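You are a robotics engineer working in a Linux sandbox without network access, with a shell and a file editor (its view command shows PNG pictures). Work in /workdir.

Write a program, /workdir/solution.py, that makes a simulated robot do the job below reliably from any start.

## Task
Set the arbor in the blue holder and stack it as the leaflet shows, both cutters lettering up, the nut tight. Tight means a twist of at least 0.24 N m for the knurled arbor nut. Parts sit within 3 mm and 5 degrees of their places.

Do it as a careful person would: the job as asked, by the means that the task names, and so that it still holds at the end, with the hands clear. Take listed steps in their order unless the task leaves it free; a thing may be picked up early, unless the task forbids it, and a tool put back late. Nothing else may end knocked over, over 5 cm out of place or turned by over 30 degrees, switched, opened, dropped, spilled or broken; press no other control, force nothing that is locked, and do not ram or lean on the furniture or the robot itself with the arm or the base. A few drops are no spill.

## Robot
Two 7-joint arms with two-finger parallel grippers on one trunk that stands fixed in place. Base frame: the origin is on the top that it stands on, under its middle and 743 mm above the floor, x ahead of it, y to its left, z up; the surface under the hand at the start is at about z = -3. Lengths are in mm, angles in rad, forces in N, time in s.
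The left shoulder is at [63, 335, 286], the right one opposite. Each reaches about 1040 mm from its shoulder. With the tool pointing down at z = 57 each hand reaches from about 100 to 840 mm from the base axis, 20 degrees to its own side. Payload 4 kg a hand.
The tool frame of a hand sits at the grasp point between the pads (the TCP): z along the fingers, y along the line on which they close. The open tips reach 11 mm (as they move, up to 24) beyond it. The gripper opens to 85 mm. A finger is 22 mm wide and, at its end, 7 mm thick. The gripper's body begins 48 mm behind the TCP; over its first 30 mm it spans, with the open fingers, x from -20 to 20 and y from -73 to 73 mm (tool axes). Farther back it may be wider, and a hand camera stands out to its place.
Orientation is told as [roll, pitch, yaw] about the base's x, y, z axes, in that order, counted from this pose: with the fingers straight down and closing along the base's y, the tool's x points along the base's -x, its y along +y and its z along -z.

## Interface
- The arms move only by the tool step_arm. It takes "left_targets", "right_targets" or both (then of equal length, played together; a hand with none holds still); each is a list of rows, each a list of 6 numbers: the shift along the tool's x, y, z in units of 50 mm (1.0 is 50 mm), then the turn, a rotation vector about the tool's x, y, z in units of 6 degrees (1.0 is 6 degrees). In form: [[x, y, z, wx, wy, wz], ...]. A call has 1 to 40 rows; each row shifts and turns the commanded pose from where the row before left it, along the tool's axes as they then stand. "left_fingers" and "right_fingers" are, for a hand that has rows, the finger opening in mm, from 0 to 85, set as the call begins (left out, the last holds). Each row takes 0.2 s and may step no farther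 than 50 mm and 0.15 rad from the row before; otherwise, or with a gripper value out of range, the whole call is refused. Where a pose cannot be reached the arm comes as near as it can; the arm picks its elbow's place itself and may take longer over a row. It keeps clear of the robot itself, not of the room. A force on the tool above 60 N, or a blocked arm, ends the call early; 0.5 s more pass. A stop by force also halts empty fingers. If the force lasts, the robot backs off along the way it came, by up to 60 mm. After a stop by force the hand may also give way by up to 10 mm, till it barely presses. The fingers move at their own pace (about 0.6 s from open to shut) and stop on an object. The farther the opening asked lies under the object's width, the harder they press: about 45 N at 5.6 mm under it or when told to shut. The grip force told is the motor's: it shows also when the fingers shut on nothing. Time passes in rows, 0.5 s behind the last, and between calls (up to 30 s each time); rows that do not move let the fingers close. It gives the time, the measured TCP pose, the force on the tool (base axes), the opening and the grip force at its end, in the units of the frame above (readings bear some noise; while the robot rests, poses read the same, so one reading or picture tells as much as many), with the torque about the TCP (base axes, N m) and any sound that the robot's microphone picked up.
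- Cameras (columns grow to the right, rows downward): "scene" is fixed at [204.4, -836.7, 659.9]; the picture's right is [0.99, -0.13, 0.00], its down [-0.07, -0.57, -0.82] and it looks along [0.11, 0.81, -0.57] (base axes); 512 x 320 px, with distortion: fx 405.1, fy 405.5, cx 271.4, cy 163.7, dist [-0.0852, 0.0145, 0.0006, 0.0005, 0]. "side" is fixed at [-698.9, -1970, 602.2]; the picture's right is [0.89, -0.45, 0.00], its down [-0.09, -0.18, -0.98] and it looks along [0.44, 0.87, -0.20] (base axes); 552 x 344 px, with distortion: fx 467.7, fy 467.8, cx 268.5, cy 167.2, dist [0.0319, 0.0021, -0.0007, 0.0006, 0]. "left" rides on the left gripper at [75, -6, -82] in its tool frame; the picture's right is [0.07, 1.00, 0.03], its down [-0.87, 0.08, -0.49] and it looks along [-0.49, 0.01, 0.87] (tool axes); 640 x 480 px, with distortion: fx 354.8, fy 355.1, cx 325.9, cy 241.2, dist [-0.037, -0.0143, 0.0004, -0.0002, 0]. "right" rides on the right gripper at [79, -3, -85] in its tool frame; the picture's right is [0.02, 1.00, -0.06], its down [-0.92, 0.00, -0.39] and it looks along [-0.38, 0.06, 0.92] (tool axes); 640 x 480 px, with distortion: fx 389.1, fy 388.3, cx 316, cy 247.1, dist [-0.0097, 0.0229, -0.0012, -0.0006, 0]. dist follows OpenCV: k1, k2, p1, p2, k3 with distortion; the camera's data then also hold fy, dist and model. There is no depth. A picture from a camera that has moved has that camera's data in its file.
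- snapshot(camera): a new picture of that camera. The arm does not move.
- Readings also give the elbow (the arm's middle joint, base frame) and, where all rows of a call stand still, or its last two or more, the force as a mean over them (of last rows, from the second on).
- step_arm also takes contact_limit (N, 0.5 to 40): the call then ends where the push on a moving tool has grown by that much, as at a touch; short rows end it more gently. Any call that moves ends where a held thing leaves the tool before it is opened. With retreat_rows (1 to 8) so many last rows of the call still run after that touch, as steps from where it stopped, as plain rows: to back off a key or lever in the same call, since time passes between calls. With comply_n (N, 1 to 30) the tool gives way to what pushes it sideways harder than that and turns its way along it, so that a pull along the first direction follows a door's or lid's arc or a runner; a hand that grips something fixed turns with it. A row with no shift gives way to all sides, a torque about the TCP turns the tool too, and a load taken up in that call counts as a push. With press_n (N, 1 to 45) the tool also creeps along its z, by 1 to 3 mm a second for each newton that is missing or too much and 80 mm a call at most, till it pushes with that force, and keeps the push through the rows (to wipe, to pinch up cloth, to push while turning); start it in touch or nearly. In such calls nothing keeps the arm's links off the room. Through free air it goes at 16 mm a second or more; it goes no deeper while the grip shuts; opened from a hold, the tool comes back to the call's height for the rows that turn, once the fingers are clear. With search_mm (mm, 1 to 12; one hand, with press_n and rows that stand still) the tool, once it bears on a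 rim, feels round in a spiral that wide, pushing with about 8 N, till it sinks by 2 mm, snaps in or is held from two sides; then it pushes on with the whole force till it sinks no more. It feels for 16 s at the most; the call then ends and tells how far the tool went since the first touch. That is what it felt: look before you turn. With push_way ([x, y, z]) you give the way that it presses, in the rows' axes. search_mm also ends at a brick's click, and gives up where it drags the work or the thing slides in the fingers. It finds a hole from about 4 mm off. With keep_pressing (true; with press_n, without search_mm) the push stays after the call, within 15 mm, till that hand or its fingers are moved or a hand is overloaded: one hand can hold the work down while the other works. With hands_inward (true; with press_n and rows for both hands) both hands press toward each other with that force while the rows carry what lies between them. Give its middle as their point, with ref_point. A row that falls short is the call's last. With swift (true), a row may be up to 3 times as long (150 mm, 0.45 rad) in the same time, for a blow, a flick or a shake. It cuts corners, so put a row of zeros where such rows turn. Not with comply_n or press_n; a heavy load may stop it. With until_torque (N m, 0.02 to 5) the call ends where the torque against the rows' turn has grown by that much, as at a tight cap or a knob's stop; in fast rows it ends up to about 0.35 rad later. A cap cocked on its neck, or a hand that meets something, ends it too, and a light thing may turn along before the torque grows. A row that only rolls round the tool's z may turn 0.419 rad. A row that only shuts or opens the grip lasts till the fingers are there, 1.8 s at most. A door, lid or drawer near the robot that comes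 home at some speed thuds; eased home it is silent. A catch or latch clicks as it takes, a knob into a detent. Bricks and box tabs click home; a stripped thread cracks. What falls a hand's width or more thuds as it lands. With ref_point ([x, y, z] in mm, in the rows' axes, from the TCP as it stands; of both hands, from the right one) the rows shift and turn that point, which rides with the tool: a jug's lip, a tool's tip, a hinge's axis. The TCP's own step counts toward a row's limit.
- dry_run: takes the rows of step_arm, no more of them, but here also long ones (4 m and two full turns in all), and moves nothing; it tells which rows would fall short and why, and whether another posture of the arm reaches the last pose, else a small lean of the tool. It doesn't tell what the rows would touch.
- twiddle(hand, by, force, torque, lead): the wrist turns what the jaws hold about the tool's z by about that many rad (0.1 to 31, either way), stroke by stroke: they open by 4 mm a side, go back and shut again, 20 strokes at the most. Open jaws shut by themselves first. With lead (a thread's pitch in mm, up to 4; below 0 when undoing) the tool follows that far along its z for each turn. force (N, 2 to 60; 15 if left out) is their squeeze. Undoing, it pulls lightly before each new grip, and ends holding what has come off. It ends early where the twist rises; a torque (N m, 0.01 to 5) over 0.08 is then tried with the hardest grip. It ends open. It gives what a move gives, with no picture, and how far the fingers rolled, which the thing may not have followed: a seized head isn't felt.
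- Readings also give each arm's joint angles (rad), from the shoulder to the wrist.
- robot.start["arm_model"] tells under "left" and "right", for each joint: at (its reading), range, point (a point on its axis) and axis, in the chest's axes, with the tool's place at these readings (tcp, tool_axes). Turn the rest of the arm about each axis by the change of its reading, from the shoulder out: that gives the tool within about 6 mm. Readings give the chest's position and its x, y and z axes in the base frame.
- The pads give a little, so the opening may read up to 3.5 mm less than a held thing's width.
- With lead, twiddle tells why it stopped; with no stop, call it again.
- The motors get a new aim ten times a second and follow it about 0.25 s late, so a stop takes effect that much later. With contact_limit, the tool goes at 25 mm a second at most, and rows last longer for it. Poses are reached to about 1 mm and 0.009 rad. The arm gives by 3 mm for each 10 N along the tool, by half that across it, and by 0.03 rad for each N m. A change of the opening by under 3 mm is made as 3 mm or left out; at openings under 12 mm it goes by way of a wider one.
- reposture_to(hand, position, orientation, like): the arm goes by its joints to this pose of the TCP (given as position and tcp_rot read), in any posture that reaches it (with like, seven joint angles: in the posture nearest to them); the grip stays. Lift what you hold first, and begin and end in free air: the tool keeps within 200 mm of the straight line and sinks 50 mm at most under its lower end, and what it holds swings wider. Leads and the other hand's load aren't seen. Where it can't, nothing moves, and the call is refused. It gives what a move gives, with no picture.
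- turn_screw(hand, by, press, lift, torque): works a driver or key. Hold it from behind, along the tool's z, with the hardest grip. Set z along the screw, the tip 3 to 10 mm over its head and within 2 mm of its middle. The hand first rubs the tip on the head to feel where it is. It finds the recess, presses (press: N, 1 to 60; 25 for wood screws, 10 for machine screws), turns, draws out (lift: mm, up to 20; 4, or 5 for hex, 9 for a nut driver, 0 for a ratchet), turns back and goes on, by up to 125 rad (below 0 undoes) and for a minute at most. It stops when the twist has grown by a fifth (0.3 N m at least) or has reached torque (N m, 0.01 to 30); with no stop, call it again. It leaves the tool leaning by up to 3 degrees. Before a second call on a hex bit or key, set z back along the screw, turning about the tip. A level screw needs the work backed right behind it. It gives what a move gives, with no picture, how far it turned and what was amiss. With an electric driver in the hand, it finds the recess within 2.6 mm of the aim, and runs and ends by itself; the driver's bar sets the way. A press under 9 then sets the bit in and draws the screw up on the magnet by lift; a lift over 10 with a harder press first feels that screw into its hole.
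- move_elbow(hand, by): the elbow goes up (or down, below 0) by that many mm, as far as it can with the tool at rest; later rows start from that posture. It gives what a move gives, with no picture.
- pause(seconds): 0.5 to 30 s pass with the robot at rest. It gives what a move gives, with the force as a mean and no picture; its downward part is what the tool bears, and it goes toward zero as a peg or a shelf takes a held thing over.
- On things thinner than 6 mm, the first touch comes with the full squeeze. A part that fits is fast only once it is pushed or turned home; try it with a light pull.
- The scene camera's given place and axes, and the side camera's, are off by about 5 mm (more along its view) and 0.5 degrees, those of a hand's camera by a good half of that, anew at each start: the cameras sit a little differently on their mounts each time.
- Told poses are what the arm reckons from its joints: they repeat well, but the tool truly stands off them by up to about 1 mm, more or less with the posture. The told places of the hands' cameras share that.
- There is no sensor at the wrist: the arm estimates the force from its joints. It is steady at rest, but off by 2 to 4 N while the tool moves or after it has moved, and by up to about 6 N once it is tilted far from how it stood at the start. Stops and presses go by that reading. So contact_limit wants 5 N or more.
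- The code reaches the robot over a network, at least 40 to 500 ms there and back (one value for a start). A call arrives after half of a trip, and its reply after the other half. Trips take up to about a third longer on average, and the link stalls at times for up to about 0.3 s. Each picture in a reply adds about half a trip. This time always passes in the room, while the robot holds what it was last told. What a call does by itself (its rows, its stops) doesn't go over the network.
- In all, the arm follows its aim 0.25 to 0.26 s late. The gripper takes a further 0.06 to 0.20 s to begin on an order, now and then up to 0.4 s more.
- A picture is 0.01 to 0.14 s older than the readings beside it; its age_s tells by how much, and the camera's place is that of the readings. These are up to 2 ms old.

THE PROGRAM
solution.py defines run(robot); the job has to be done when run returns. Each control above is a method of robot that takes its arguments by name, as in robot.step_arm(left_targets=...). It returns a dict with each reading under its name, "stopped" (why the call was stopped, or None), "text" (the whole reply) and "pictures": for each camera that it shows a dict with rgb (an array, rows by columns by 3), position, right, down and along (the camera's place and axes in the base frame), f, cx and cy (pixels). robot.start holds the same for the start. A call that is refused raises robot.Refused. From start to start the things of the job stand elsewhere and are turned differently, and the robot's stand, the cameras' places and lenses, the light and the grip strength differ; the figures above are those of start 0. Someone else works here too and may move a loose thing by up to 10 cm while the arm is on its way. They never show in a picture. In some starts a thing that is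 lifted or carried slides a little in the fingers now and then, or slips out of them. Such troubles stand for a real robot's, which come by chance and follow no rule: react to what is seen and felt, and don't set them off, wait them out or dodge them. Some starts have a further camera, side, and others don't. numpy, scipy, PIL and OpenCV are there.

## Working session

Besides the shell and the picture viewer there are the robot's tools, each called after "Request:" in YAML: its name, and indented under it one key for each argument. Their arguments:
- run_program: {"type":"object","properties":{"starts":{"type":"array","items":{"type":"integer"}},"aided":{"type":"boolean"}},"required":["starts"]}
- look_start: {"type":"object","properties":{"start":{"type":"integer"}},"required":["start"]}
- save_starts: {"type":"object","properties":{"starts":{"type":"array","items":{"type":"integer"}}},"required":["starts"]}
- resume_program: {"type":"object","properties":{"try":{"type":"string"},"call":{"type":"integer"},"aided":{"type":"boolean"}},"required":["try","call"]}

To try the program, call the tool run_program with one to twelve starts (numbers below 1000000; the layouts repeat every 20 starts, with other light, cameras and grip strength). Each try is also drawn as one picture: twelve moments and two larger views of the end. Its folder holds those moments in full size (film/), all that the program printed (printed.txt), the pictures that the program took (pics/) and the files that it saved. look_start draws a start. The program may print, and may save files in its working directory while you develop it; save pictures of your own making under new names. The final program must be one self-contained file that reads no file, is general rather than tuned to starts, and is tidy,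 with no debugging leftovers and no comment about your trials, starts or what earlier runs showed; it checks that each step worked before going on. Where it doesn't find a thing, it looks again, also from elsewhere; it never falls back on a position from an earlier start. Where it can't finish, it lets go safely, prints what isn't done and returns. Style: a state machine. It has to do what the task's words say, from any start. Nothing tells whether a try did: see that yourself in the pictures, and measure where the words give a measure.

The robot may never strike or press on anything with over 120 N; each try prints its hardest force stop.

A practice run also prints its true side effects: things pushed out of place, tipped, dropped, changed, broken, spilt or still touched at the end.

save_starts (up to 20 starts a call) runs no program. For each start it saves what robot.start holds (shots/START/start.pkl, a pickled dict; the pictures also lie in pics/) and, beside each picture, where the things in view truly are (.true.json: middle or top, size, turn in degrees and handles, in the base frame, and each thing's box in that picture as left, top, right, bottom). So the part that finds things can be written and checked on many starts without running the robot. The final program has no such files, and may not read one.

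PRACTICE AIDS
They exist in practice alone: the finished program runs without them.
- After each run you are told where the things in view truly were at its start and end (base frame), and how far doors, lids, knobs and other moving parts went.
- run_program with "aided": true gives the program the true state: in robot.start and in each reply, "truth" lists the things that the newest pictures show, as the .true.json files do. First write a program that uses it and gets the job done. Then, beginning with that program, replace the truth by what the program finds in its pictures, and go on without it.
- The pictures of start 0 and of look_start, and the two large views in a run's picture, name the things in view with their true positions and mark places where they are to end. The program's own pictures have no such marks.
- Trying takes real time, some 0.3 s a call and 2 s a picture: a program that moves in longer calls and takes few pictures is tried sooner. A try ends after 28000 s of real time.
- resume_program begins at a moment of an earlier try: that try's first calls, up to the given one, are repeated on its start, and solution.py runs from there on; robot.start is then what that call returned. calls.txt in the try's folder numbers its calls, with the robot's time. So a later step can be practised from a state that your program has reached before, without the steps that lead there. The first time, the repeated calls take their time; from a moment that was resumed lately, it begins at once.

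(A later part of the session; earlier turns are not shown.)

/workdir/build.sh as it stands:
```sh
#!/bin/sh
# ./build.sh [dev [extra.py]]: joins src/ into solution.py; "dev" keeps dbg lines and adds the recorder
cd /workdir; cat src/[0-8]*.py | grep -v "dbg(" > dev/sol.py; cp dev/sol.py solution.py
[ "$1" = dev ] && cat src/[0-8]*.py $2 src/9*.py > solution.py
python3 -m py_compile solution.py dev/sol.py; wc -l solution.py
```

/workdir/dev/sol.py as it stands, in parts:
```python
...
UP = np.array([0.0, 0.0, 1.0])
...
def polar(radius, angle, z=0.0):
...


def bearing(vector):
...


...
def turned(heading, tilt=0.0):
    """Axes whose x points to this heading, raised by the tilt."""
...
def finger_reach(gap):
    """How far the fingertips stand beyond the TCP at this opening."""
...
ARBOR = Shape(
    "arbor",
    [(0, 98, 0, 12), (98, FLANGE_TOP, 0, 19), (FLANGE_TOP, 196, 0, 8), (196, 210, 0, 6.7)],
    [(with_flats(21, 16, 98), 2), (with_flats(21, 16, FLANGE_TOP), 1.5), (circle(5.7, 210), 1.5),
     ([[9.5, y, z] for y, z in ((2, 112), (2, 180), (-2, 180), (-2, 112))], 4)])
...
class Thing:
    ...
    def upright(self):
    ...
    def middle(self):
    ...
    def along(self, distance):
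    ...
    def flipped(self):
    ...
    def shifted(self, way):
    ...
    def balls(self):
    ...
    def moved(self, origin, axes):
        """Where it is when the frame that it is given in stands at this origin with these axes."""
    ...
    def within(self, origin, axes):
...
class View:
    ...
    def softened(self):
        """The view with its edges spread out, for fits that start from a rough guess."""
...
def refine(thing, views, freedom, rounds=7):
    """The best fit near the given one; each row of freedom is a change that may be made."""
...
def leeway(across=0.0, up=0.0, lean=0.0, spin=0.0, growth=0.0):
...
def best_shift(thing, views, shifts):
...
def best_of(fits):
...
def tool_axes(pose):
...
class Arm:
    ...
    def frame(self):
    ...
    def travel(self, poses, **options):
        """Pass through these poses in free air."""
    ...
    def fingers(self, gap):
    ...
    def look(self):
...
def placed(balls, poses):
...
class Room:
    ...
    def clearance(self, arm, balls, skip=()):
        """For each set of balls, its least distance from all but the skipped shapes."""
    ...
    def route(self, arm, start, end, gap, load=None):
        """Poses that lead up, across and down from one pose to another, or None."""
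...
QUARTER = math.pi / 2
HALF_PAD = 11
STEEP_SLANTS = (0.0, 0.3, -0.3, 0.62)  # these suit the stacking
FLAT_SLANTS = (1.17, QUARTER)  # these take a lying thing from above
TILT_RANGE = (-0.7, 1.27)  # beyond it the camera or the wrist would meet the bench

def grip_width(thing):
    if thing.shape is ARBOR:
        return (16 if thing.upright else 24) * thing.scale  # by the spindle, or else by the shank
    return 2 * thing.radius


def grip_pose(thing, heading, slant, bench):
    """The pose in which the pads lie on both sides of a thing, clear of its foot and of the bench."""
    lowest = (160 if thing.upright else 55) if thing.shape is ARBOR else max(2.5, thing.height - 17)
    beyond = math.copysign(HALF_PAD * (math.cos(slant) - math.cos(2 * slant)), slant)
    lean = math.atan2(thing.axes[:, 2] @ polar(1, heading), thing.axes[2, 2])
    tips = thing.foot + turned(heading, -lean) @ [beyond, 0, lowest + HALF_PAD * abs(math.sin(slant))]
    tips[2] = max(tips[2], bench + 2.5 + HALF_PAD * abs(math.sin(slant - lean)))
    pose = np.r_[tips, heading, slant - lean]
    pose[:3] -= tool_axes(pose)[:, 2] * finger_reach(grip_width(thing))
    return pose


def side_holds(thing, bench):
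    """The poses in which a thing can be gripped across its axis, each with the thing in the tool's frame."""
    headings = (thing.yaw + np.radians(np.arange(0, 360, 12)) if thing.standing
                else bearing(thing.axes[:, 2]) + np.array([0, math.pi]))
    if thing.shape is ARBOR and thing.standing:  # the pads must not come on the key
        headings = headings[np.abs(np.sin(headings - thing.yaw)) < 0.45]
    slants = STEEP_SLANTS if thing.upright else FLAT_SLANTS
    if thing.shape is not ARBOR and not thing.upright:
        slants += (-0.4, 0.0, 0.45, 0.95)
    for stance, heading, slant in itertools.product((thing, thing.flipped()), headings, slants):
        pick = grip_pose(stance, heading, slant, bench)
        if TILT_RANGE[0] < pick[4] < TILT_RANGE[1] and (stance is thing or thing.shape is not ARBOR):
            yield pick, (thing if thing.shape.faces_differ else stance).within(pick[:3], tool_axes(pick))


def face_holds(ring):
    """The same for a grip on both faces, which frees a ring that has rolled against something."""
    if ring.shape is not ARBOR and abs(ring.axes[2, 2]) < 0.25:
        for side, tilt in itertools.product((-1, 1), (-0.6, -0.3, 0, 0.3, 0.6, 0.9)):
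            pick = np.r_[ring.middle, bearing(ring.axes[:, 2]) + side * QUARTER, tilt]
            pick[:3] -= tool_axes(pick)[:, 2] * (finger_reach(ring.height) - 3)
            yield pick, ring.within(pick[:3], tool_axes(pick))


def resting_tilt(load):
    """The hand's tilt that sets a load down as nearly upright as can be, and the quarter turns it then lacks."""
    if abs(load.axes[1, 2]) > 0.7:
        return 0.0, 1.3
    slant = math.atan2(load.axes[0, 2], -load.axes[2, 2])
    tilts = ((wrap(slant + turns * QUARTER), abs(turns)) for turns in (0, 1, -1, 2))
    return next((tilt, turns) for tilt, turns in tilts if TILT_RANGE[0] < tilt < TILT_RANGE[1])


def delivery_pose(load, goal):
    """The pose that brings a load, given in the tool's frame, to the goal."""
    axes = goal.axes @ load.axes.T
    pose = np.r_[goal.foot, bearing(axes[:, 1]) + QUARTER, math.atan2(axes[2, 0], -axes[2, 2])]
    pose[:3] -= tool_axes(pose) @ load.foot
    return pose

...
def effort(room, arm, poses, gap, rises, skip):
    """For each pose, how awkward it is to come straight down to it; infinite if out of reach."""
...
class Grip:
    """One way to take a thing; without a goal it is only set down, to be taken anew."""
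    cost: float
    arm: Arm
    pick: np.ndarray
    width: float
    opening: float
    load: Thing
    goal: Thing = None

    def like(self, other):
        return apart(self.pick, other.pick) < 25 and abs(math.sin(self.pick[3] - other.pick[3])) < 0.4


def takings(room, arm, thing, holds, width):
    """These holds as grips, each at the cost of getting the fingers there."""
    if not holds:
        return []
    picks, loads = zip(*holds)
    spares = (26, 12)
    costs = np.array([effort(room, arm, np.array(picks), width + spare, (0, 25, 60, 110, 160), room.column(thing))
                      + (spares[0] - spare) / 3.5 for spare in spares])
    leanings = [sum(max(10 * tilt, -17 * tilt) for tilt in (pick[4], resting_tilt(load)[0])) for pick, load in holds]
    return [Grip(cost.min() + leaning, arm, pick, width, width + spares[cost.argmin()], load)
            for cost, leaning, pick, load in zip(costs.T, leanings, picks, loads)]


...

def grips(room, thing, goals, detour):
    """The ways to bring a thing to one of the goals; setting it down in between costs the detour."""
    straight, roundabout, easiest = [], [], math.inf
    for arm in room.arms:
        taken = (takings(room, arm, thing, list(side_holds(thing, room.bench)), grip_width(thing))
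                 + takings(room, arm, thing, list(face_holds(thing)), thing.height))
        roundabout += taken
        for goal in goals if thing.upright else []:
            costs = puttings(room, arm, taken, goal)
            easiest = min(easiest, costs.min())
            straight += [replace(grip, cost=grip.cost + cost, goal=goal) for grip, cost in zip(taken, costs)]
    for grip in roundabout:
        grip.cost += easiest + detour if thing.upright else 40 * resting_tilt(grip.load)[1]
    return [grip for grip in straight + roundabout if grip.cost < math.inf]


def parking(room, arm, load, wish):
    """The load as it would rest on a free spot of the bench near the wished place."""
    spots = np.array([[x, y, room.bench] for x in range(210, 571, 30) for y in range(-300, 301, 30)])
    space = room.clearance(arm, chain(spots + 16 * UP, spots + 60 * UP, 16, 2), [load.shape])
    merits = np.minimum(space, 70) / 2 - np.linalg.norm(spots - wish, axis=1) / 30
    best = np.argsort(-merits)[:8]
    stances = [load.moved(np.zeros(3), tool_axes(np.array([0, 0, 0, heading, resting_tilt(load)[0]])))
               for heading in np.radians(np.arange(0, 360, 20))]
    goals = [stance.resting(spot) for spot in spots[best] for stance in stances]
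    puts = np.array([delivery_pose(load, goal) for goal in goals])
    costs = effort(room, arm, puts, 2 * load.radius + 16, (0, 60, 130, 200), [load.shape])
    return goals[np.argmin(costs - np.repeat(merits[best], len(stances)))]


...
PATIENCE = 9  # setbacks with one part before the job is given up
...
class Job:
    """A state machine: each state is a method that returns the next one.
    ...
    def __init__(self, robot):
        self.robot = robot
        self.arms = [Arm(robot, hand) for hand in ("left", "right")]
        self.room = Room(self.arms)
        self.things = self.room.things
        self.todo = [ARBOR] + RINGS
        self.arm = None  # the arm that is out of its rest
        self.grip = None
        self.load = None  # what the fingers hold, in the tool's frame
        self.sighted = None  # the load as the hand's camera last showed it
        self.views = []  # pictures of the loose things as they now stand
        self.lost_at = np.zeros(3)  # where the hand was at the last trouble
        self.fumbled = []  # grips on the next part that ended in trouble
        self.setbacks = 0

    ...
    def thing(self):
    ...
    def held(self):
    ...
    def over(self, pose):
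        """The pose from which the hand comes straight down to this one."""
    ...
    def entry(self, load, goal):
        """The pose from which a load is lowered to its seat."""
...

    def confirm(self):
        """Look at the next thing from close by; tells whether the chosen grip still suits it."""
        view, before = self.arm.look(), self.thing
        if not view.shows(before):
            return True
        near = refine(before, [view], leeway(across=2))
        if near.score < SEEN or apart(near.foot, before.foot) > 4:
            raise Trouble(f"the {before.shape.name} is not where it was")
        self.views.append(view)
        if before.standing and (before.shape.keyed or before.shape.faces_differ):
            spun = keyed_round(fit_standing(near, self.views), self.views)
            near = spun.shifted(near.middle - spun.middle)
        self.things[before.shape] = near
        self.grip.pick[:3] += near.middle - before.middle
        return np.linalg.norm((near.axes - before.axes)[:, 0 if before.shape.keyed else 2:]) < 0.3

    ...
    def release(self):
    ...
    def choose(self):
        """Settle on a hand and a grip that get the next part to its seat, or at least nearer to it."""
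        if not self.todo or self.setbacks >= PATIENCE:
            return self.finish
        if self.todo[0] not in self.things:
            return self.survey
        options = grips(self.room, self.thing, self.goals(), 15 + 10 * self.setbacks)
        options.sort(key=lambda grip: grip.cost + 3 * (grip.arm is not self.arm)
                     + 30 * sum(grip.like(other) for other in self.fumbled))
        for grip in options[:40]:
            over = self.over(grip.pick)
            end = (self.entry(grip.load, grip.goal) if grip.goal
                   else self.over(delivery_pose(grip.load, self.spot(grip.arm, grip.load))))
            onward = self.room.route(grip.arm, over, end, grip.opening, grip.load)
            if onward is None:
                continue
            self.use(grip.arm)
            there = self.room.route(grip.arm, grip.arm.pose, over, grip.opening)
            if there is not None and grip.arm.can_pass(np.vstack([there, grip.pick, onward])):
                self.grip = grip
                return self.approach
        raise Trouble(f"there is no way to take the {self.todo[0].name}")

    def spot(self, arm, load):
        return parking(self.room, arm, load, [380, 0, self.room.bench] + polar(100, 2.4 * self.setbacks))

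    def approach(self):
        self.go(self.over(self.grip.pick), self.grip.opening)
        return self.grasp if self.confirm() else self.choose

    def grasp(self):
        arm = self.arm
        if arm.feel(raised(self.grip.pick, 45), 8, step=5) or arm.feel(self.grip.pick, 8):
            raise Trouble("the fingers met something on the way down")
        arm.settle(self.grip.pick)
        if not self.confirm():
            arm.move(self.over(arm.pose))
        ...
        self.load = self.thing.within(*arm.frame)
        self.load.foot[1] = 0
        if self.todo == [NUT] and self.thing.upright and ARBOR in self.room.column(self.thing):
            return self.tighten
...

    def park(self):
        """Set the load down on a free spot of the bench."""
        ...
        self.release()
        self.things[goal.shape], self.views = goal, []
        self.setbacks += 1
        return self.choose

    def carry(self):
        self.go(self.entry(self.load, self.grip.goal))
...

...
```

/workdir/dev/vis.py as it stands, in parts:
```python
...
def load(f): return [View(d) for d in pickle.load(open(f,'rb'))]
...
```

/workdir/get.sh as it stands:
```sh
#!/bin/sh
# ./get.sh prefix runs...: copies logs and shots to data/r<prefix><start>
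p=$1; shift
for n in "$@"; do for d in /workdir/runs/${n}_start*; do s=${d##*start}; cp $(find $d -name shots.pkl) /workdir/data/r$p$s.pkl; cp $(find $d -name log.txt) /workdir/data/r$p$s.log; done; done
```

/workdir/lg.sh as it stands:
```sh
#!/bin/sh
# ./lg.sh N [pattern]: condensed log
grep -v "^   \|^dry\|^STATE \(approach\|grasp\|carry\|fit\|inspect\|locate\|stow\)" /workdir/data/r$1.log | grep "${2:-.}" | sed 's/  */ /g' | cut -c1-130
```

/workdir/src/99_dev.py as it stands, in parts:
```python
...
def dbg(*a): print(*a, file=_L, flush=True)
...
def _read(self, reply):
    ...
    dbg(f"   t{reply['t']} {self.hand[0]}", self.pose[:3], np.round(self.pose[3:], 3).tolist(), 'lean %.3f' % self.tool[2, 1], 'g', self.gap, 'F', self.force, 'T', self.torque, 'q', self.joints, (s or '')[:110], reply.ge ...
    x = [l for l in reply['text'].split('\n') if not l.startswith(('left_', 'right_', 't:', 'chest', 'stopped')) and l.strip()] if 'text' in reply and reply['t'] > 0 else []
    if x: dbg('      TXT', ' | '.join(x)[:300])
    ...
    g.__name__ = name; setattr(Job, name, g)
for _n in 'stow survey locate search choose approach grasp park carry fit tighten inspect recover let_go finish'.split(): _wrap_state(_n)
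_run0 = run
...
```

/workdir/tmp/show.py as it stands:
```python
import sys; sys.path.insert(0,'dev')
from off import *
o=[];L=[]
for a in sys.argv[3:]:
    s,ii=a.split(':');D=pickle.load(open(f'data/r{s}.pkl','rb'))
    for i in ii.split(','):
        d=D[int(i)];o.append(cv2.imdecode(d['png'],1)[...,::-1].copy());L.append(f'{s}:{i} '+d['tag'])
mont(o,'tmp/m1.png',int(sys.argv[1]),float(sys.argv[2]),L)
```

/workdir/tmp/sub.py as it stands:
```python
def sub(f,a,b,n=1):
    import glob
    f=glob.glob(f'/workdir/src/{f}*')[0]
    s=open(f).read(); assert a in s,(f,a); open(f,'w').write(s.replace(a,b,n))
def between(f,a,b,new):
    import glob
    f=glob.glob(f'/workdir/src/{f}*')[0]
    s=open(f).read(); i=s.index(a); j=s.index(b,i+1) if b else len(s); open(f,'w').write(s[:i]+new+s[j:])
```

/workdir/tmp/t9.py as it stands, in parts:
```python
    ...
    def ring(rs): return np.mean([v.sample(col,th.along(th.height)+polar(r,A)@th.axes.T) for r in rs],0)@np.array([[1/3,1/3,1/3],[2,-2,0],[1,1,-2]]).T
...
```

Request:
resume_program:
  try: "020_start32"
  call: 202

```text
start 32: the program ran to its end; ended at 1207 s after 368 calls; force stops 0; side effects: arbor bush was dropped, not set down; arbor collar long was dropped, not set down; arbor nut was dropped, not set down; arbor was dropped, not set down; arbor cutter big was dropped, not set down; arbor cutter small was dropped, not set down; picture: runs/024_start32/film.png
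truly, at the start (base frame, mm): stub arbor middle [361.0, 9.0, 101.0], turned -19.0 degrees; short collar middle [242.0, -128.0, 2.0], turned 124.0 degrees; large slab cutter middle [413.0, 75.0, 9.0], turned 87.0 degrees; long collar middle [263.0, 99.0, 6.0], turned 10.0 degrees; small slab cutter middle [173.0, -45.0, 6.0], turned -171.0 degrees; running bush middle [403.0, -74.0, 3.0], turned -77.0 degrees; knurled arbor nut middle [446.0, 153.0, 5.0], turned -88.0 degrees; arbor block middle [414.0, 307.0, 23.0], turned -140.0 degrees; leaflet middle [611.0, -17.0, 139.0], turned -103.0 degrees; anti-seize paste tin middle [716.0, 399.0, 29.0], turned -78.0 degrees
truly, at the end (base frame, mm): 
park: the right hand has lost what it held
grasp: the right hand has lost what it held
approach: the arbor is not where it was
Not done, still to be fitted: arbor, short collar, large cutter, long collar, small cutter, running bush, nut
real 859 pics 119
```

```bash
cd /workdir && ./get.sh c 024; ./lg.sh c32 "GRIP\|SEARCH\|PARK\|TROUB\|NEAR\|FOUND arbor" | head -60; grep -m1 -B16 -A3 "TROUBLE the right" data/rc32.log | cut -c1-260
```

```text
SEARCH [235.52 -48.95 11.59] [-0.99 0.12 0.03] -97 0.44
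SEARCH [325.75 91.47 27.37] [0. 0. 1.] -104 0.04
GRIP right 41 [274.65 -53.5 22.96 3.03 0.03] 50.0 via the bench
NEAR [339.78 -61.04 8.15] 0.57
NEAR [339.69 -60.89 8.15] 0.43
PARK [-0.6 -0.49 -3.68]
GRIP right 40 [390.21 -25.17 27.49 0.7 0. ] 50.0 via the bench
NEAR [339.64 -68.06 14.83] 0.53
NEAR [340.6 -69.3 14.83] 0.38
TROUBLE the right hand has lost what it held
SEARCH [208.96 31.38 11.69] [0.16 0.99 0.04] -10 0.45
SEARCH [325.73 92.54 27.37] [0. 0. 1.] -104 0.03
GRIP right 18 [204.07 0.79 24.39 1.41 -0.36] 50.0 via the bench
NEAR [192.66 -72.87 7.9 ] 0.52
NEAR [192.34 -73.39 7.9 ] 0.34
TROUBLE the right hand has lost what it held
SEARCH [209.16 26.66 11.95] [0.14 0.99 0.03] -9 0.44
SEARCH [325.89 91.71 27.37] [0. 0. 1.] -103 0.03
GRIP right 18 [204.79 -4. 24.39 1.43 -0.37] 50.0 via the bench
NEAR [194.24 -77.73 8.28] 0.51
NEAR [194.21 -78.25 8.28] 0.38
PARK [ 0.05 -0.46 -0.54]
GRIP right 0 [419.71 0.18 179.68 0.23 0. ] 42.0 straight
NEAR [416.06 -4.69 -4.09] 0.03
TROUBLE the arbor is not where it was
SEARCH [423.39 -56.32 10.07] [ 0.18 -0.98 0.03] -174 0.35
SEARCH [423.36 -56.12 10.25] [ 0.18 -0.98 0.03] -173 0.35
SEARCH [436.09 348.38 27.13] [-0.75 -0.56 0.35] 44 0.17
SEARCH [444.27 359.6 9.86] [-0.78 -0.62 0.1 ] 25 0.14
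GRIP left 40 [416.39 -17.57 22.35 -1.39 0.03] 50.0 via the bench
NEAR [403.88 47.24 6.82] 0.47
NEAR [401.97 46.81 6.82] 0.32
PARK [-1.49 0.41 9.6 ]
GRIP left 40 [390.06 24.99 27.52 -0.7 0. ] 50.0 via the bench
NEAR [339.31 65.24 14.86] 0.44
NEAR [339.2 65.91 14.86] 0.33
PARK [-0.21 -0.61 -5.77]
GRIP left 40 [413.39 163.45 27.52 -0.35 0. ] 50.0 via the bench
NEAR [350.8 189.51 14.86] 0.43
NEAR [351.85 189.38 14.86] 0.27
PARK [-0.45 0.38 -0. ]
GRIP left 19 [254.77 -63.41 24.7 -1.05 -0.4 ] 50.0 via the bench
NEAR [217.5 1.58 14.86] 0.33
NEAR [218.69 4.17 14.86] 0.26
PARK [-0.06 -0. -0.26]
NEAR [340.6  -69.3   14.83] 0.38
   t599.7 r [390.  -26.   27.6] [0.702, 0.002] lean -0.005 g 24.0 F [-1.6 -1.6  1.2] T [ 0.34  0.02 -0.22] q [ 0.88  0.73  0.2   1.85 -0.26  0.58  0.19]  
      TXT right joints allow a turn about the tool's z of: [4.014, -4.014]
   shot 27
BASE [-1.2   0.69  4.89] [5.73 2.21 0.57] 0.43
   t601.9 r [389.9 -25.7 185.6] [0.7, -0.002] lean 0.004 g 24.0 F [-0.5 -2.4 -3.4] T [ 0.2   0.07 -0.23] q [ 0.96  0.46  0.31  1.7  -0.16  1.01  0.1 ]  
      TXT right joints allow a turn about the tool's z of: [4.014, -4.189]
STATE park arbor
   shot 28
LOAD [-0.29  0.03  1.05] [0.03 2.02 0.08] 0.4 0.47 
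   t604.9 r [203.7  -8.5 186.1] [1.395, 0.005] lean 0.002 g 24.0 F [-0.6 -1.7 -5.9] T [ 0.26  0.11 -0.24] q [ 1.2   0.25  0.06  2.   -0.02  0.89  0.27]  
      TXT right joints allow a turn about the tool's z of: [4.189, -4.189]
   shot 29
LOAD [-0.84  0.3   1.24] [ 3.77  0.67 -0.8 ] 0.43 0.44 
   t610.9 r [203.4  -7.6  58.9] [1.395, 0.003] lean -0.003 g 0.0 F [-3.  -1.7  0.9] T [ 0.38 -0.34 -0.18] q [ 1.18  0.53  0.05  2.15 -0.07  0.46  0.31] stopped in row 27 (right hand): the held thing left the tool; the commanded pose is now the measured one 
      TXT right joints allow a turn about the tool's z of: [4.014, -4.014]
TROUBLE the right hand has lost what it held
STATE recover arbor
   t612.1 r [203.4  -7.8  59. ] [1.395, 0.003] lean -0.003 g 0.0 F [-3.1 -1.6  0.9] T [ 0.35 -0.35 -0.18] q [ 1.18  0.53  0.05  2.15 -0.07  0.46  0.31]  
      TXT right joints allow a turn about the tool's z of: [4.014, -4.014]
```

View /workdir/runs/024_start32/film.png

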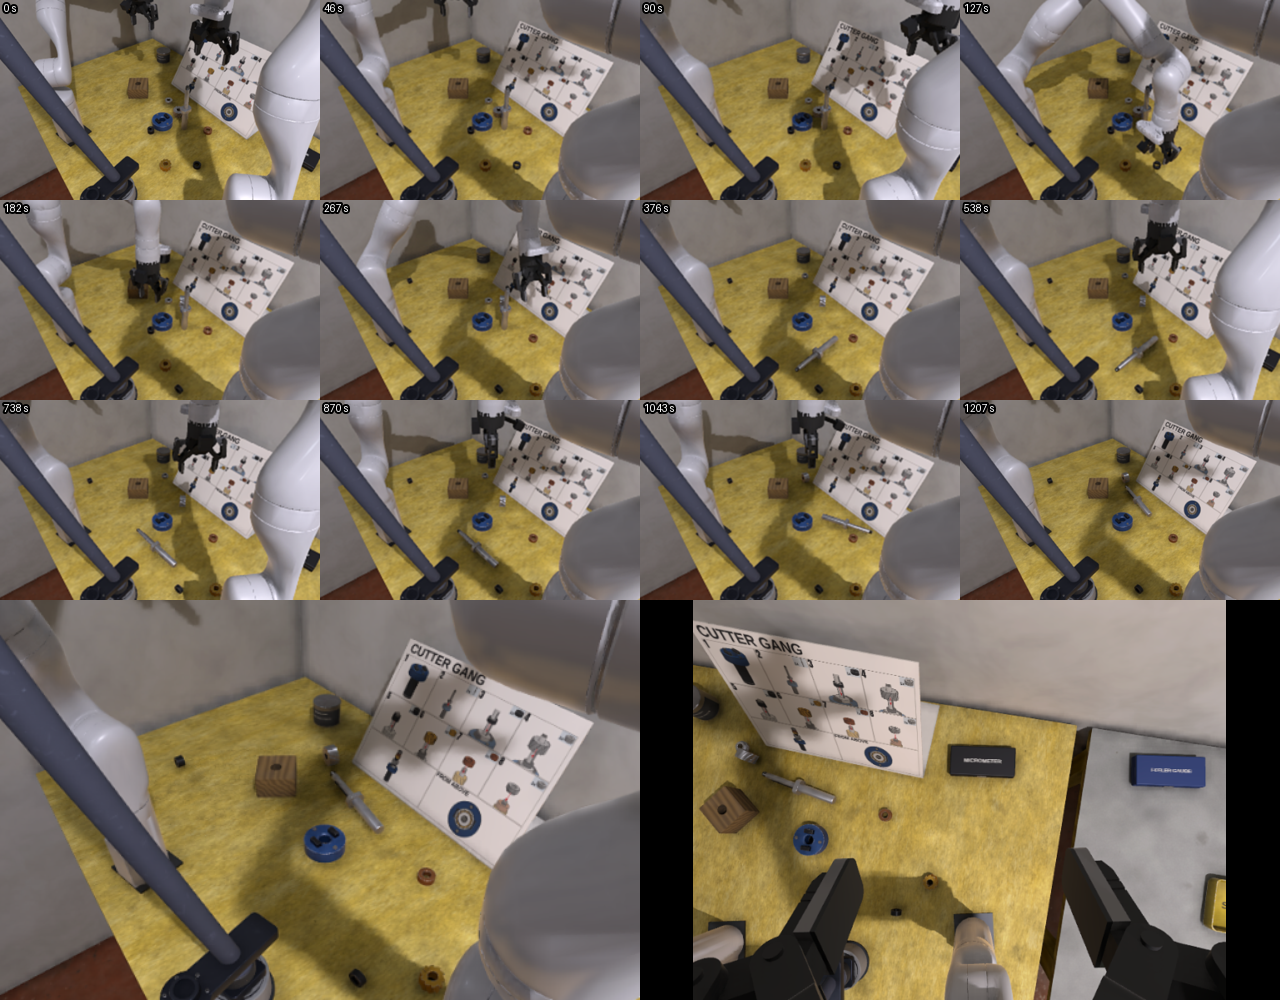

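```bash
cd /workdir && grep -m1 -B4 -A1 "left the tool\|TROUBLE" data/r34.log | cut -c1-200; grep "FOUND arbor" data/r34.log; PYTHONPATH=tmp python3 - <<'EOF'
from sub import *
between('60','def grip_width(','def face_holds(','''def grip_width(thing):
    return (16 if thing.shape is ARBOR else 2 * thing.shape.radius) * thing.scale


def grip_pose(thing, heading, slant, bench):
    """The pose in which the pads lie on both sides of a thing, clear of its foot and of the bench."""
    lowest = 160 if thing.shape is ARBOR else max(2.5, thing.height - 17)
    beyond = math.copysign(HALF_PAD * (math.cos(slant) - math.cos(2 * slant)), slant)
    lean = math.atan2(thing.axes[:, 2] @ polar(1, heading), thing.axes[2, 2])
    tips = thing.foot + turned(heading, -lean) @ [beyond, 0, lowest + HALF_PAD * abs(math.sin(slant))]
    tips[2] = max(tips[2], bench + 2.5 + HALF_PAD * abs(math.sin(slant - lean)))
    return tips_at(tips, heading, slant - lean, grip_width(thing))


def tips_at(place, heading, tilt, gap, beyond=0.0):
    """The pose with the fingertips at a place, or so far beyond it."""
    pose = np.r_[place, heading, tilt]
    pose[:3] += tool_axes(pose)[:, 2] * (beyond - finger_reach(gap))
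    return pose


def hold(pick, thing):
    """A pose of the hand, and the thing in the tool's frame."""
    return pick, thing.within(pick[:3], tool_axes(pick))


def side_holds(thing, bench):
    """The holds across a thing's axis."""
    headings = (thing.yaw + np.radians(np.arange(0, 360, 12)) if thing.standing
                else bearing(thing.axes[:, 2]) + np.array([0, math.pi]))
    if thing.shape is ARBOR:  # the pads must not come on the key's edge
        headings = headings[np.abs(np.sin(headings - thing.yaw)) < 0.45]
    slants = STEEP_SLANTS if thing.upright else RIGHTING_SLANTS
    for stance, heading, slant in itertools.product((thing, thing.flipped()), headings, slants):
        pick = grip_pose(stance, heading, slant, bench)
        if TILT_RANGE[0] < pick[4] < TILT_RANGE[1]:
            yield hold(pick, thing if thing.shape.faces_differ else stance)


''')
between('60','def face_holds(','def resting_tilt(','''def face_holds(ring):
    """The holds on both faces, which free a ring that has rolled against something."""
    if abs(ring.axes[2, 2]) < 0.25:
        for side, tilt in itertools.product((-1, 1), (-0.6, -0.3, 0, 0.3, 0.6, 0.9)):
            yield hold(tips_at(ring.middle, bearing(ring.axes[:, 2]) + side * QUARTER, tilt, ring.height, 3), ring)


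def lying_holds(arbor, along, width, bench):
    """The holds on a toppled arbor, so far from its foot."""
    place = arbor.along(along)
    for heading in bearing(arbor.axes[:, 2]) + np.array([0, math.pi]):
        yield hold(tips_at(place, heading, 0, width, min(16, place[2] - bench - 2)), arbor)


def upending(arbor, pose):
    """The hand's way as it raises the arbor about the rim of its foot, and the arbor as it then stands."""
    heading, lean = bearing(arbor.axes[:, 2]), math.acos(min(arbor.axes[2, 2], 1))
    hinge, pinch = arbor.foot + turned(heading, -lean) @ [12, 0, 0], arbor.along(SPINDLE_GRIP)
    turns = Rotation.from_rotvec(polar(np.linspace(0, lean, 31)[1:], heading - QUARTER)).as_matrix()
    way = pose + np.pad(hinge + turns @ (pinch - hinge) - pinch, ((0, 0), (0, 2)))
    return way, arbor.shifted(-hinge).moved(hinge, turns[-1])


''')
sub('60','FLAT_SLANTS = (1.17, QUARTER)  # these take a lying thing from above','RIGHTING_SLANTS = (-0.4, 0.0, 0.45, 0.95, 1.17, QUARTER)  # these take a ring that lies, leans or is upside down')
sub('60','''HALF_PAD = 11
''','''HALF_PAD = 11
SHANK_GRIP, SPINDLE_GRIP = 83, 170  # a toppled arbor is carried by its centre of gravity, and raised by its spindle
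''')
between('60','def takings(','    picks, loads = zip','''def takings(room, arm, thing, holds, width):
    """These holds as grips, each at the cost of getting the fingers there."""
    holds = list(holds)
    if not holds:
        return []
''')
sub('60','list(side_holds(thing, room.bench))','side_holds(thing, room.bench)')
sub('60','list(face_holds(thing))','face_holds(thing)')
sub('60','''    straight, roundabout, easiest = [], [], math.inf
''','''    if thing.shape is ARBOR and not thing.upright:
        return [grip for arm in room.arms for grip in toppled_grips(room, arm, thing) if grip.cost < math.inf]
    straight, roundabout, easiest = [], [], math.inf
''')
sub('60','''def grips(room''','''def toppled_grips(room, arm, arbor):
    """The ways to stand a toppled arbor up where it lies, or else to carry it to a better place."""
    for grip in takings(room, arm, arbor, lying_holds(arbor, SHANK_GRIP, 24, room.bench), 24):
        yield replace(grip, cost=grip.cost + 40)
    for grip in takings(room, arm, arbor, lying_holds(arbor, SPINDLE_GRIP, 17, room.bench), 17):
        way, standing = upending(arbor, grip.pick)
        if standing.foot[2] < room.bench + 5 and room.clearance(arm, standing.balls()[None], [ARBOR]) > -5:
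            yield replace(grip, cost=grip.cost + effort(room, arm, way, 33, (0, 85), [ARBOR]).max(), goal=standing)


def grips(room''')
sub('60','''    costs = effort(room, arm, puts, 2 * load.radius + 16, (0, 60, 130, 200), [load.shape])
''','''    costs = effort(room, arm, puts, 2 * load.radius + 16, (0, 60, 130, 200), [load.shape])
    costs -= 2 * np.minimum(room.clearance(arm, placed(load.balls(), puts), [load.shape]), 30)
''')
between('80','            over = self.over(grip.pick)','            if onward is None:','''            over, onward = self.over(grip.pick), self.onward(grip)
''')
sub('80','''    def spot(self, arm, load):
        return parking(self.room, arm, load, [380, 0, self.room.bench] + polar(100, 2.4 * self.setbacks))

''','')
sub('80','''    def confirm(self):''','''    def spot(self, arm, load):
        """Where to set a load down; after each setback somewhere else."""
        return parking(self.room, arm, load, [380, 0, self.room.bench] + polar(100, 2.4 * self.setbacks))

    def onward(self, grip):
        """The hand's way once it has taken the next thing with this grip, or None."""
        if grip.goal and not self.thing.upright:
            return upending(self.thing, grip.pick)[0]
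        end = (self.entry(grip.load, grip.goal) if grip.goal
               else self.over(delivery_pose(grip.load, self.spot(grip.arm, grip.load))))
        return self.room.route(grip.arm, self.over(grip.pick), end, grip.opening, grip.load)

    def confirm(self):''')
sub('80','''        self.load.foot[1] = 0
''','''        self.load.foot[1] -= self.load.middle[1]
        if self.grip.goal and not self.thing.upright:
            return self.upend
''')
sub('80','''    def carry(self):''','''    def upend(self):
        """Raise the toppled arbor onto its foot; it swivels between the pads."""
        arm = self.arm
        way, standing = upending(self.held, arm.pose)
        for leg in np.array_split(way, 5): arm.travel(leg); arm.look()  # dbg(
        seen = refine(standing, [arm.look()], leeway(across=1.2, lean=0.05))
        dbg('UPENDED', seen.foot - standing.foot, seen.axes[:, 2], seen.score)
        self.release()
        self.things[ARBOR], self.views = standing, []
        self.setbacks += 1
        return self.choose

    def carry(self):''')
sub('99','grasp park','grasp upend park')
sub('99',"'t:', 'chest'","'t:', 'right joints', 'left joints', 'chest'")
EOF
cat > dev/stop1.py <<'EOF'

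_tick0 = Job.tick_off
def _tick(self, seated):
    _tick0(self, seated)
    if len(self.todo) <= STOP_AT: self.setbacks = PATIENCE
Job.tick_off = _tick
STOP_AT = 6
EOF
./build.sh dev dev/stop1.py
```

```text
   t167.2 r [442.5  25.2 177.8] [-1.309, 0.004] lean -0.002 g 16.0 F [1.7 0.7 1.2] T [-0.2   0.33  0.2 ] q [ 0.94  0.62  0.33  1.44 -0.2   1.11 -1.89]  
   shot 22
LOAD [-0.46  1.23  0.3 ] [0.11 0.09 0.96] 0.57
STATE carry arbor
   t169.5 r [442.5  25.2 263.5] [-1.311, 0.005] lean -0.002 g 0.0 F [ 2.   2.6 -1.8] T [-0.43  0.41  0.05] q [ 0.94  0.55  0.34  1.28 -0.17  1.35 -1.92] stopped in row 5 (right hand): the held thing l
TROUBLE the right hand did not arrive: stopped in row 5 (right hand): the held thing left the tool; the commanded pose is now the measured one
FOUND arbor [442.19  25.25  -6.05] -99 0.54
FOUND arbor [443.5   26.91  -6.05] -101 0.54
1625 solution.py
```

Request:
resume_program:
  try: "020_start32"
  call: 202
  aided: true

```text
start 32: the program ran to its end; ended at 1087 s after 326 calls; force stops 0; side effects: arbor bush was dropped, not set down; arbor collar long was dropped, not set down; arbor nut was dropped, not set down; arbor cutter big was dropped, not set down; arbor cutter small was dropped, not set down; picture: runs/025_start32/film.png
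truly, at the start (base frame, mm): stub arbor middle [361.0, 9.0, 101.0], turned -19.0 degrees; short collar middle [242.0, -128.0, 2.0], turned 124.0 degrees; large slab cutter middle [413.0, 75.0, 9.0], turned 87.0 degrees; long collar middle [263.0, 99.0, 6.0], turned 10.0 degrees; small slab cutter middle [173.0, -45.0, 6.0], turned -171.0 degrees; running bush middle [403.0, -74.0, 3.0], turned -77.0 degrees; knurled arbor nut middle [446.0, 153.0, 5.0], turned -88.0 degrees; arbor block middle [414.0, 307.0, 23.0], turned -140.0 degrees; leaflet middle [611.0, -17.0, 139.0], turned -103.0 degrees; anti-seize paste tin middle [716.0, 399.0, 29.0], turned -78.0 degrees
truly, at the end (base frame, mm): 
approach: the arbor is not where it was
upend: the right hand has lost what it held
Not done, still to be fitted: arbor, short collar, large cutter, long collar, small cutter, running bush, nut
real 587 pics 105
```

```bash
cd /workdir && export OMP_NUM_THREADS=1; ./get.sh c 025; ./lg.sh c32 "GRIP\|SEARCH\|PARK\|TROUB\|UPEND\|FOUND arbor" | head -40; grep -m1 -B4 -A18 "STATE upend" data/rc32.log | sed 's/ q \[.*\]//' | cut -c1-200; python3 - <<'EOF'
import pickle
D=pickle.load(open('data/rc32.pkl','rb'))
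for i,d in enumerate(D):
    if d['tag'].startswith('upend'): print(i,[(t['centre'],t['tilt']) for t in d['truth'] or [] if t['name']=='stub arbor'])
EOF
```

```text
SEARCH [235.48 -50.13 12.23] [-1. 0.09 0.04] 85 0.41
SEARCH [325.77 91.8 27.26] [0. 0. 1.] -103 0.04
GRIP left 4 [170.8 -44.34 22.85 6.19 0. ] 43 straight
UPENDED [ 5.96 -21.25 1. ] [-0.02 0.1 1. ] 0.16249625083903524
GRIP left 0 [351.31 -60.18 179.37 7.38 0. ] 42.0 straight
TROUBLE the arbor is not where it was
SEARCH [328.5 -79.25 17.22] [-1. 0.07 0.06] 81 0.45
SEARCH [325.74 91.42 29.94] [0. 0. 1.] -103 0.03
GRIP right 2 [263.77 -74.63 28.56 6.21 0. ] 43 straight
TROUBLE the right hand has lost what it held
SEARCH [438.95 -24.61 11.72] [0.88 0.47 0.04] -61 0.43
SEARCH [325.74 91.69 27.37] [0. 0. 1.] -103 0.03
GRIP left 40 [419.6 -35.04 21.42 3.64 0. ] 50 via the bench
PARK [-0.56 0.03 -1.16]
GRIP left 40 [423.82 -21.67 22.4 4.89 0. ] 50 via the bench
PARK [-0.12 -0.4 -0.04]
GRIP left 40 [281.14 -48.97 22.39 5.24 0. ] 50 via the bench
PARK [-0.05 0.34 -0.54]
GRIP left 40 [423.71 -21.69 22.4 4.88 0. ] 50 via the bench
PARK [-0.43 0.02 -0.2 ]
GRIP left 40 [423.89 -21.65 22.4 4.89 0. ] 50 via the bench
PARK [-1.21 -0.01 0.12]
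GRIP left 40 [ 281.07 -109.01 22.39 5.24 0. ] 50 via the bench
PARK [ 0.21 0.11 -0.02]
   t562.6 l [170.7 -44.6  22.5] [-0.091, -0.001] lean -0.004 g 43.2 F [ 0.1 -1.5  2.2] T [ 0.25  0.09 -0.07]  
   shot 21
NEAR [339.87 -59.42   7.59] 0.34
   t564.4 l [170.7 -44.3  22.3] [-0.086, -0.001] lean -0.005 g 17.6 F [-0.8  0.2  1.9] T [0.26 0.07 0.01]  
STATE upend arbor
   t566.6 l [184.5 -46.2  72.7] [-0.091, -0.003] lean 0.002 g 17.6 F [-1.1 -1.1 -4.5] T [ 0.15  0.16 -0.01]  
   shot 22
   t569.1 l [212.4 -47.6 115.7] [-0.084, 0.002] lean -0.000 g 17.6 F [-0.4 -0.5 -3.5] T [ 0.1   0.48 -0.15]  
   shot 23
   t571.5 l [252.1 -50.9 148.9] [-0.084, -0.002] lean 0.000 g 17.6 F [-0.1 -0.1 -5.9] T [-0.11  0.46 -0.03]  
   shot 24
   t573.9 l [299.8 -56.2 167.8] [-0.095, 0.0] lean 0.000 g 17.6 F [-1.1 -0.5 -4.3] T [ 0.06  0.15 -0.15]  
   shot 25
   t576.3 l [351.7 -59.9 172.7] [-0.079, -0.007] lean 0.000 g 17.6 F [-0.9  0.1 -5.4] T [-0.17  0.17 -0.07]  
   shot 26
   shot 27
UPENDED [  5.96 -21.25   1.  ] [-0.02  0.1   1.  ] 0.16249625083903524
   t578.3 l [351.6 -59.9 172.8] [-0.079, -0.007] lean 0.002 g 33.2 F [-0.2  0.2  1. ] T [-0.14  0.14 -0.18]  
   t579.9 l [351.3 -60.6 258.2] [-0.079, -0.007] lean 0.002 g 33.2 F [ 0.  -0.5  0.1] T [ 0.06  0.1  -0.06]  
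STATE choose arbor
dry every row is in reach
GRIP left 0 [351.31 -60.18 179.37   7.38   0.  ] 42.0 straight
STATE approach arbor
22 []
23 []
24 []
25 []
26 []
27 []
51 []
52 []
53 []
54 []
```

```bash
cd /workdir && export OMP_NUM_THREADS=1; python3 tmp/show.py 4 0.5 c32:21,22,23,24,25,26,50,51,52,53,54
```

```text
(no output)
```

View /workdir/tmp/m1.png

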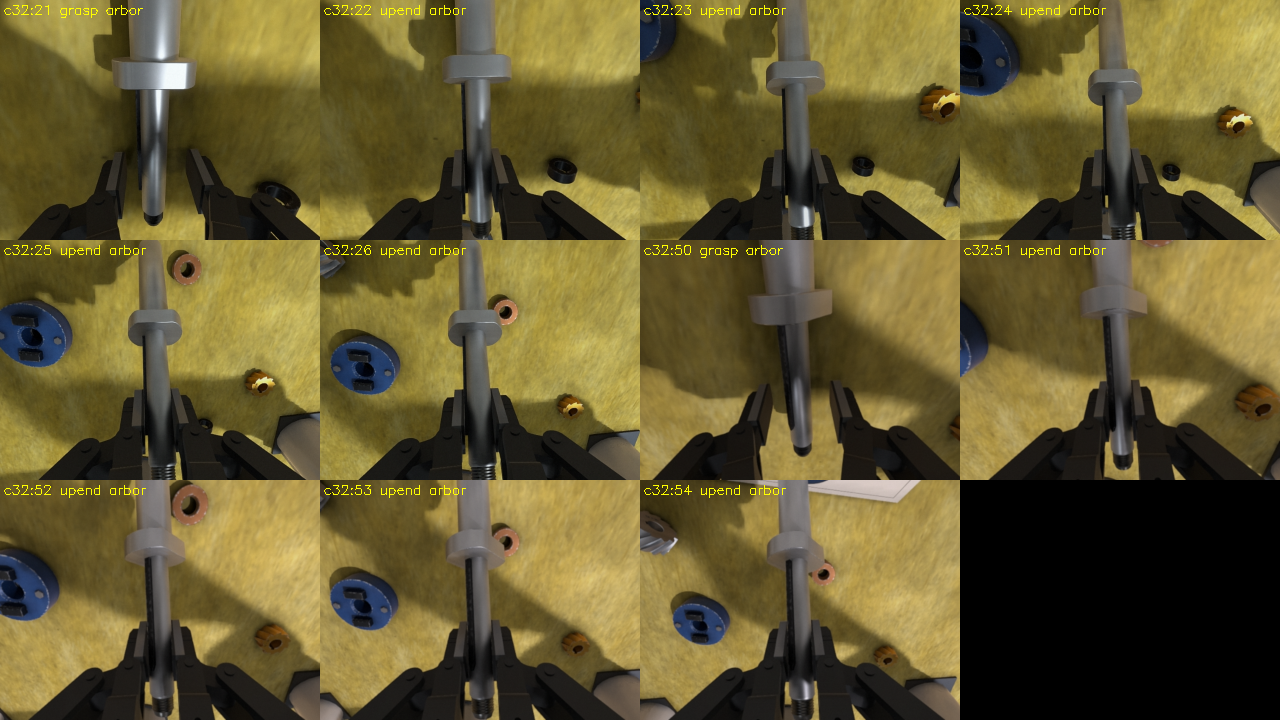

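```bash
cd /workdir && PYTHONPATH=tmp python3 - <<'EOF'
from sub import *
between('60','def upending(','def resting_tilt(','''def swivels(arbor, hinge, count):
    """The arbor, turned step by step about a point until it is upright."""
    angles = np.linspace(0, math.acos(min(arbor.axes[2, 2], 1)), count + 1)[1:]
    turns = Rotation.from_rotvec(polar(angles, bearing(arbor.axes[:, 2]) - QUARTER)).as_matrix()
    return [arbor.shifted(-hinge).moved(hinge, turn) for turn in turns]


def upending(arbor, pose):
    """The hand's way as it raises the arbor about its foot."""
    pinches = [step.along(SPINDLE_GRIP) for step in swivels(arbor, arbor.foot, 30)]
    return pose + np.pad(pinches - arbor.along(SPINDLE_GRIP), ((0, 0), (0, 2)))


''')
between('60','        way, standing = upending','def grips(room','''        raising = effort(room, arm, upending(arbor, grip.pick), grip.width, (0,), [ARBOR]).max()
        yield replace(grip, cost=grip.cost + raising, swivelling=True)


''')
sub('60','''    goal: Thing = None
''','''    goal: Thing = None
    swivelling: bool = False
''')
sub('60','The ways to stand a toppled arbor up where it lies','The ways to raise a toppled arbor where it lies')
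sub('80','''        if grip.goal and not self.thing.upright:
            return upending(self.thing, grip.pick)[0]''','''        if grip.swivelling:
            return upending(self.thing, grip.pick)''')
sub('80','if self.grip.goal and not self.thing.upright:','if self.grip.swivelling:')
between('80','    def upend(self):','    def carry(self):','')
sub('80','''    def park(self):''','''    def upend(self):
        """Raise the toppled arbor in a light grip, in which it swivels, and see how it hangs then."""
        arm = self.arm
        arm.fingers(arm.gap - 1.2)
        arm.travel(upending(self.held, arm.pose))
        arm.fingers(0)
        view = arm.look()
        soft = [view.softened()]
        guess = best_of(best_shift(step, soft, np.outer(range(0, 12, 2), -UP))
                        for step in swivels(self.held, self.held.along(SPINDLE_GRIP), 120))
        guess = refine(guess, soft, leeway(across=1.2, up=1.2, lean=0.02, spin=0.15))
        hanging = refine(guess, [view], leeway(across=0.5, up=0.5, lean=0.01, spin=0.05))
        dbg('UPENDED', hanging.along(SPINDLE_GRIP) - self.held.along(SPINDLE_GRIP), hanging.axes[:, 2] @ arm.tool, hanging.score)
        self.load = self.sighted = hanging.within(*arm.frame)
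        return self.park

    def park(self):''')
sub('80','''        self.things[goal.shape], self.views = goal, []
        self.setbacks += 1
        return self.choose
''','''        self.things[goal.shape], self.views, self.lost_at = goal, [], goal.middle
        self.setbacks += 1
        return self.choose if goal.standing else self.survey
''')
sub('80','# where the hand was at the last trouble','# where a search for the next part begins')
EOF
./build.sh dev dev/stop1.py
```

```text
1633 solution.py
```

Request:
resume_program:
  try: "020_start32"
  call: 202

```text
start 32: the program ran to its end; ended at 746 s after 154 calls; force stops 0; side effects: arbor bush was dropped, not set down; arbor collar long was dropped, not set down; arbor nut was dropped, not set down; arbor cutter big was dropped, not set down; arbor cutter small was dropped, not set down; picture: runs/026_start32/film.png
truly, at the start (base frame, mm): stub arbor middle [361.0, 9.0, 101.0], turned -19.0 degrees; short collar middle [242.0, -128.0, 2.0], turned 124.0 degrees; large slab cutter middle [413.0, 75.0, 9.0], turned 87.0 degrees; long collar middle [263.0, 99.0, 6.0], turned 10.0 degrees; small slab cutter middle [173.0, -45.0, 6.0], turned -171.0 degrees; running bush middle [403.0, -74.0, 3.0], turned -77.0 degrees; knurled arbor nut middle [446.0, 153.0, 5.0], turned -88.0 degrees; arbor block middle [414.0, 307.0, 23.0], turned -140.0 degrees; leaflet middle [611.0, -17.0, 139.0], turned -103.0 degrees; anti-seize paste tin middle [716.0, 399.0, 29.0], turned -78.0 degrees
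truly, at the end (base frame, mm): 
approach: the arbor is not where it was
Not done, still to be fitted: short collar, large cutter, long collar, small cutter, running bush, nut
real 319 pics 51
```

Request:
resume_program:
  try: "020_start39"
  call: 204

```text
start 39: the program ran to its end; ended at 1454 s after 422 calls; force stops 0; side effects: arbor collar long on the floor; arbor cutter small was dropped, not set down; arbor collar long was dropped, not set down; arbor cutter big was dropped, not set down; arbor nut was dropped, not set down; picture: runs/027_start39/film.png
truly, at the start (base frame, mm): stub arbor middle [276.0, 265.0, 103.0], turned -111.0 degrees; short collar middle [298.0, -159.0, 4.0], turned 136.0 degrees; large slab cutter middle [407.0, -42.0, 11.0], turned 68.0 degrees; long collar middle [404.0, 345.0, 8.0], turned -62.0 degrees; small slab cutter middle [200.0, -53.0, 8.0], turned 94.0 degrees; running bush middle [371.0, -169.0, 5.0], turned -161.0 degrees; knurled arbor nut middle [257.0, 29.0, 7.0], turned -44.0 degrees; anti-seize paste tin middle [715.0, 409.0, 30.0], turned -157.0 degrees; arbor block middle [395.0, 223.0, 43.0], turned -72.0 degrees; leaflet middle [645.0, 111.0, 142.0], turned -93.0 degrees; micrometer case middle [584.0, -403.0, 14.0], turned -71.0 degrees
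truly, at the end (base frame, mm): 
park: the left hand has lost what it held
upend: the right hand has lost what it held
carry: the left hand has lost what it held
Not done, still to be fitted: short collar, large cutter, long collar, small cutter, running bush, nut
real 889 pics 144
```

```bash
cd /workdir && export OMP_NUM_THREADS=1; ./get.sh c 026 027; for n in c32 c39; do ./lg.sh $n "GRIP\|PARK\|TROUB\|UPEND\|FOUND arbor\|LOAD\|SET"; echo; done; grep -m1 -A22 "STATE upend" data/rc32.log | sed 's/ q \[.*\]//' | cut -c1-200;  grep "upend\|park\|shot" data/rc39.log | grep -A2 "STATE" | tr '\n' ' ' | sed 's/  */ /g'
```

```text
GRIP left 5 [170.96 -42.28 22.17 6.17 0. ] 43 via the bench
UPENDED [-0.29 0.38 -5.1 ] [-0.13 0.01 -0.99] 0.27327625298933267
LOAD [-3.37 -0.4 10.12] [ 0.64 -1.6 -7.34] 0.26 0.26 
LOAD [-2.17 10.9 8.87] [-3.43 -1.47 10.45] 0.2 0.25 
PARK [ 2.87 0.62 -7.15]
GRIP left 0 [418.84 0.43 179.75 4.44 0. ] 42.0 straight
TROUBLE the arbor is not where it was
FOUND arbor [426.21 8.2 -4.16] True 174 0.5
GRIP right 0 [426.21 8.2 179.61 6.17 0. ] 42.0 straight
LOAD [-0.72 -0.05 1.11] [0.19 0.66 0.52] 0.63 0.66 
SET [-0.54 -0.03 0. ] -0.4 0.69

GRIP left 11 [310.85 417.83 24.56 1.19 0. ] 43 via the bench
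UPENDED [-1.7 1.05 -1.75] [ 0.85 0.06 -0.52] 0.3515133746249098
LOAD [-3.74 0.03 3.96] [-5.21 -1.47 2.95] 0.34 0.36 
TROUBLE the left hand has lost what it held
GRIP right 76 [480.71 -58.86 24.46 1.33 0. ] 36 via the bench
LOAD [-0.31 -3.33 5.91] [5.15 2.88 1.37] 0.28 0.47 SLID
LOAD [-1.97 -0.38 3.13] [ 0.87 1.39 -0.16] 0.47 0.46 
PARK [ 1.34 0.55 -5.94]
GRIP right 1 [224.36 212.56 24.62 1.41 0. ] 43 via the bench
TROUBLE the right hand has lost what it held
GRIP right 1 [221.98 213.63 24.56 1.42 0. ] 43 via the bench
UPENDED [-1.01 0.36 -5.54] [ 0.84 0.03 -0.54] 0.22271903450820218
LOAD [-1.07 -9.34 2.06] [4.54 0.08 3.25] 0.21 0.27 SLID
LOAD [ 0. -0. -0.] [0. 0. 0.] 0.0 0.0 
PARK [-1.67 0.21 2.8 ]
FOUND arbor [446.63 120.79 -1.19] True -109 0.51
GRIP left 0 [446.63 120.79 182.58 0.81 0. ] 42.0 straight
TROUBLE the left hand has lost what it held
FOUND arbor [405.7 101.08 -1.19] True -159 0.52
GRIP right 2 [405.7 101.08 182.58 0.57 0. ] 42.0 straight
LOAD [0.66 0.05 0.24] [0.33 0.37 0.26] 0.69 0.71 
SET [-0.06 -0.03 0. ] -0.2 0.68

STATE upend arbor
   t564.7 l [171.3 -42.   22.4] [-0.107, 0.002] lean -0.002 g 17.6 F [ 0.6 -1.7  1.3] T [ 0.32  0.21 -0.04]  
   t571.7 l [340.5 -61.7 183.2] [-0.117, 0.0] lean 0.003 g 17.6 F [-1.3 -0.6 -4. ] T [ 0.    0.03 -0.07]  
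   t573.1 l [340.4 -61.6 183.4] [-0.117, -0.004] lean 0.002 g 17.6 F [-0.8 -0.4 -4.6] T [-0.12  0.11 -0.08]  
   shot 22
UPENDED [-0.29  0.38 -5.1 ] [-0.13  0.01 -0.99] 0.27327625298933267
STATE park arbor
   shot 23
LOAD [-3.37 -0.4  10.12] [ 0.64 -1.6  -7.34] 0.26 0.26 
   t578.1 l [421.5   2.2 263.8] [1.404, -0.134] lean -0.001 g 17.6 F [-0.6 -0.8 -5.6] T [ 0.01  0.14 -0.19]  
   t579.3 l [422.    1.4 264.1] [1.396, -0.136] lean -0.002 g 17.6 F [-0.8  0.3 -4.4] T [-0.11  0.04 -0.17]  
   shot 24
LOAD [-2.17 10.9   8.87] [-3.43 -1.47 10.45] 0.2 0.25 
   t583.6 l [421.8   0.4 194.4] [1.396, -0.136] lean -0.002 g 17.6 F [-1.1  0.4 -4.3] T [-0.18 -0.11  0.05]  
   t587.8 l [422.4   2.6 171.8] [1.396, -0.136] lean 0.011 g 17.6 F [ 0.3  0.  -4. ] T [-0.05  0.13 -0.14]  
PARK [ 2.87  0.62 -7.15]
   t589.4 l [422.4   2.6 171.7] [1.396, -0.136] lean 0.011 g 33.2 F [ 0.5 -0.4  0.2] T [ 0.1   0.12 -0.13]  
   t591.0 l [422.3   2.3 257.1] [1.396, -0.136] lean -0.001 g 33.2 F [-0.2  0.4  1.1] T [-0.03  0.12 -0.07]  
STATE choose arbor
dry every row is in reach
GRIP left 0 [418.84   0.43 179.75   4.44   0.  ] 42.0 straight
STATE approach arbor
   t597.7 l [419.1   0.9 264.5] [-1.853, 0.003] lean 0.005 g 42.0 F [-0.5  0.   0.7] T [-0.07  0.02 -0.17]  
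STATE upend arbor shot 22 STATE park arbor shot 23 shot 24 -- STATE park arbor shot 47 shot 48 -- STATE upend arbor shot 71 shot 72 -- STATE upend arbor shot 93 STATE park arbor shot 94 shot 95 
```

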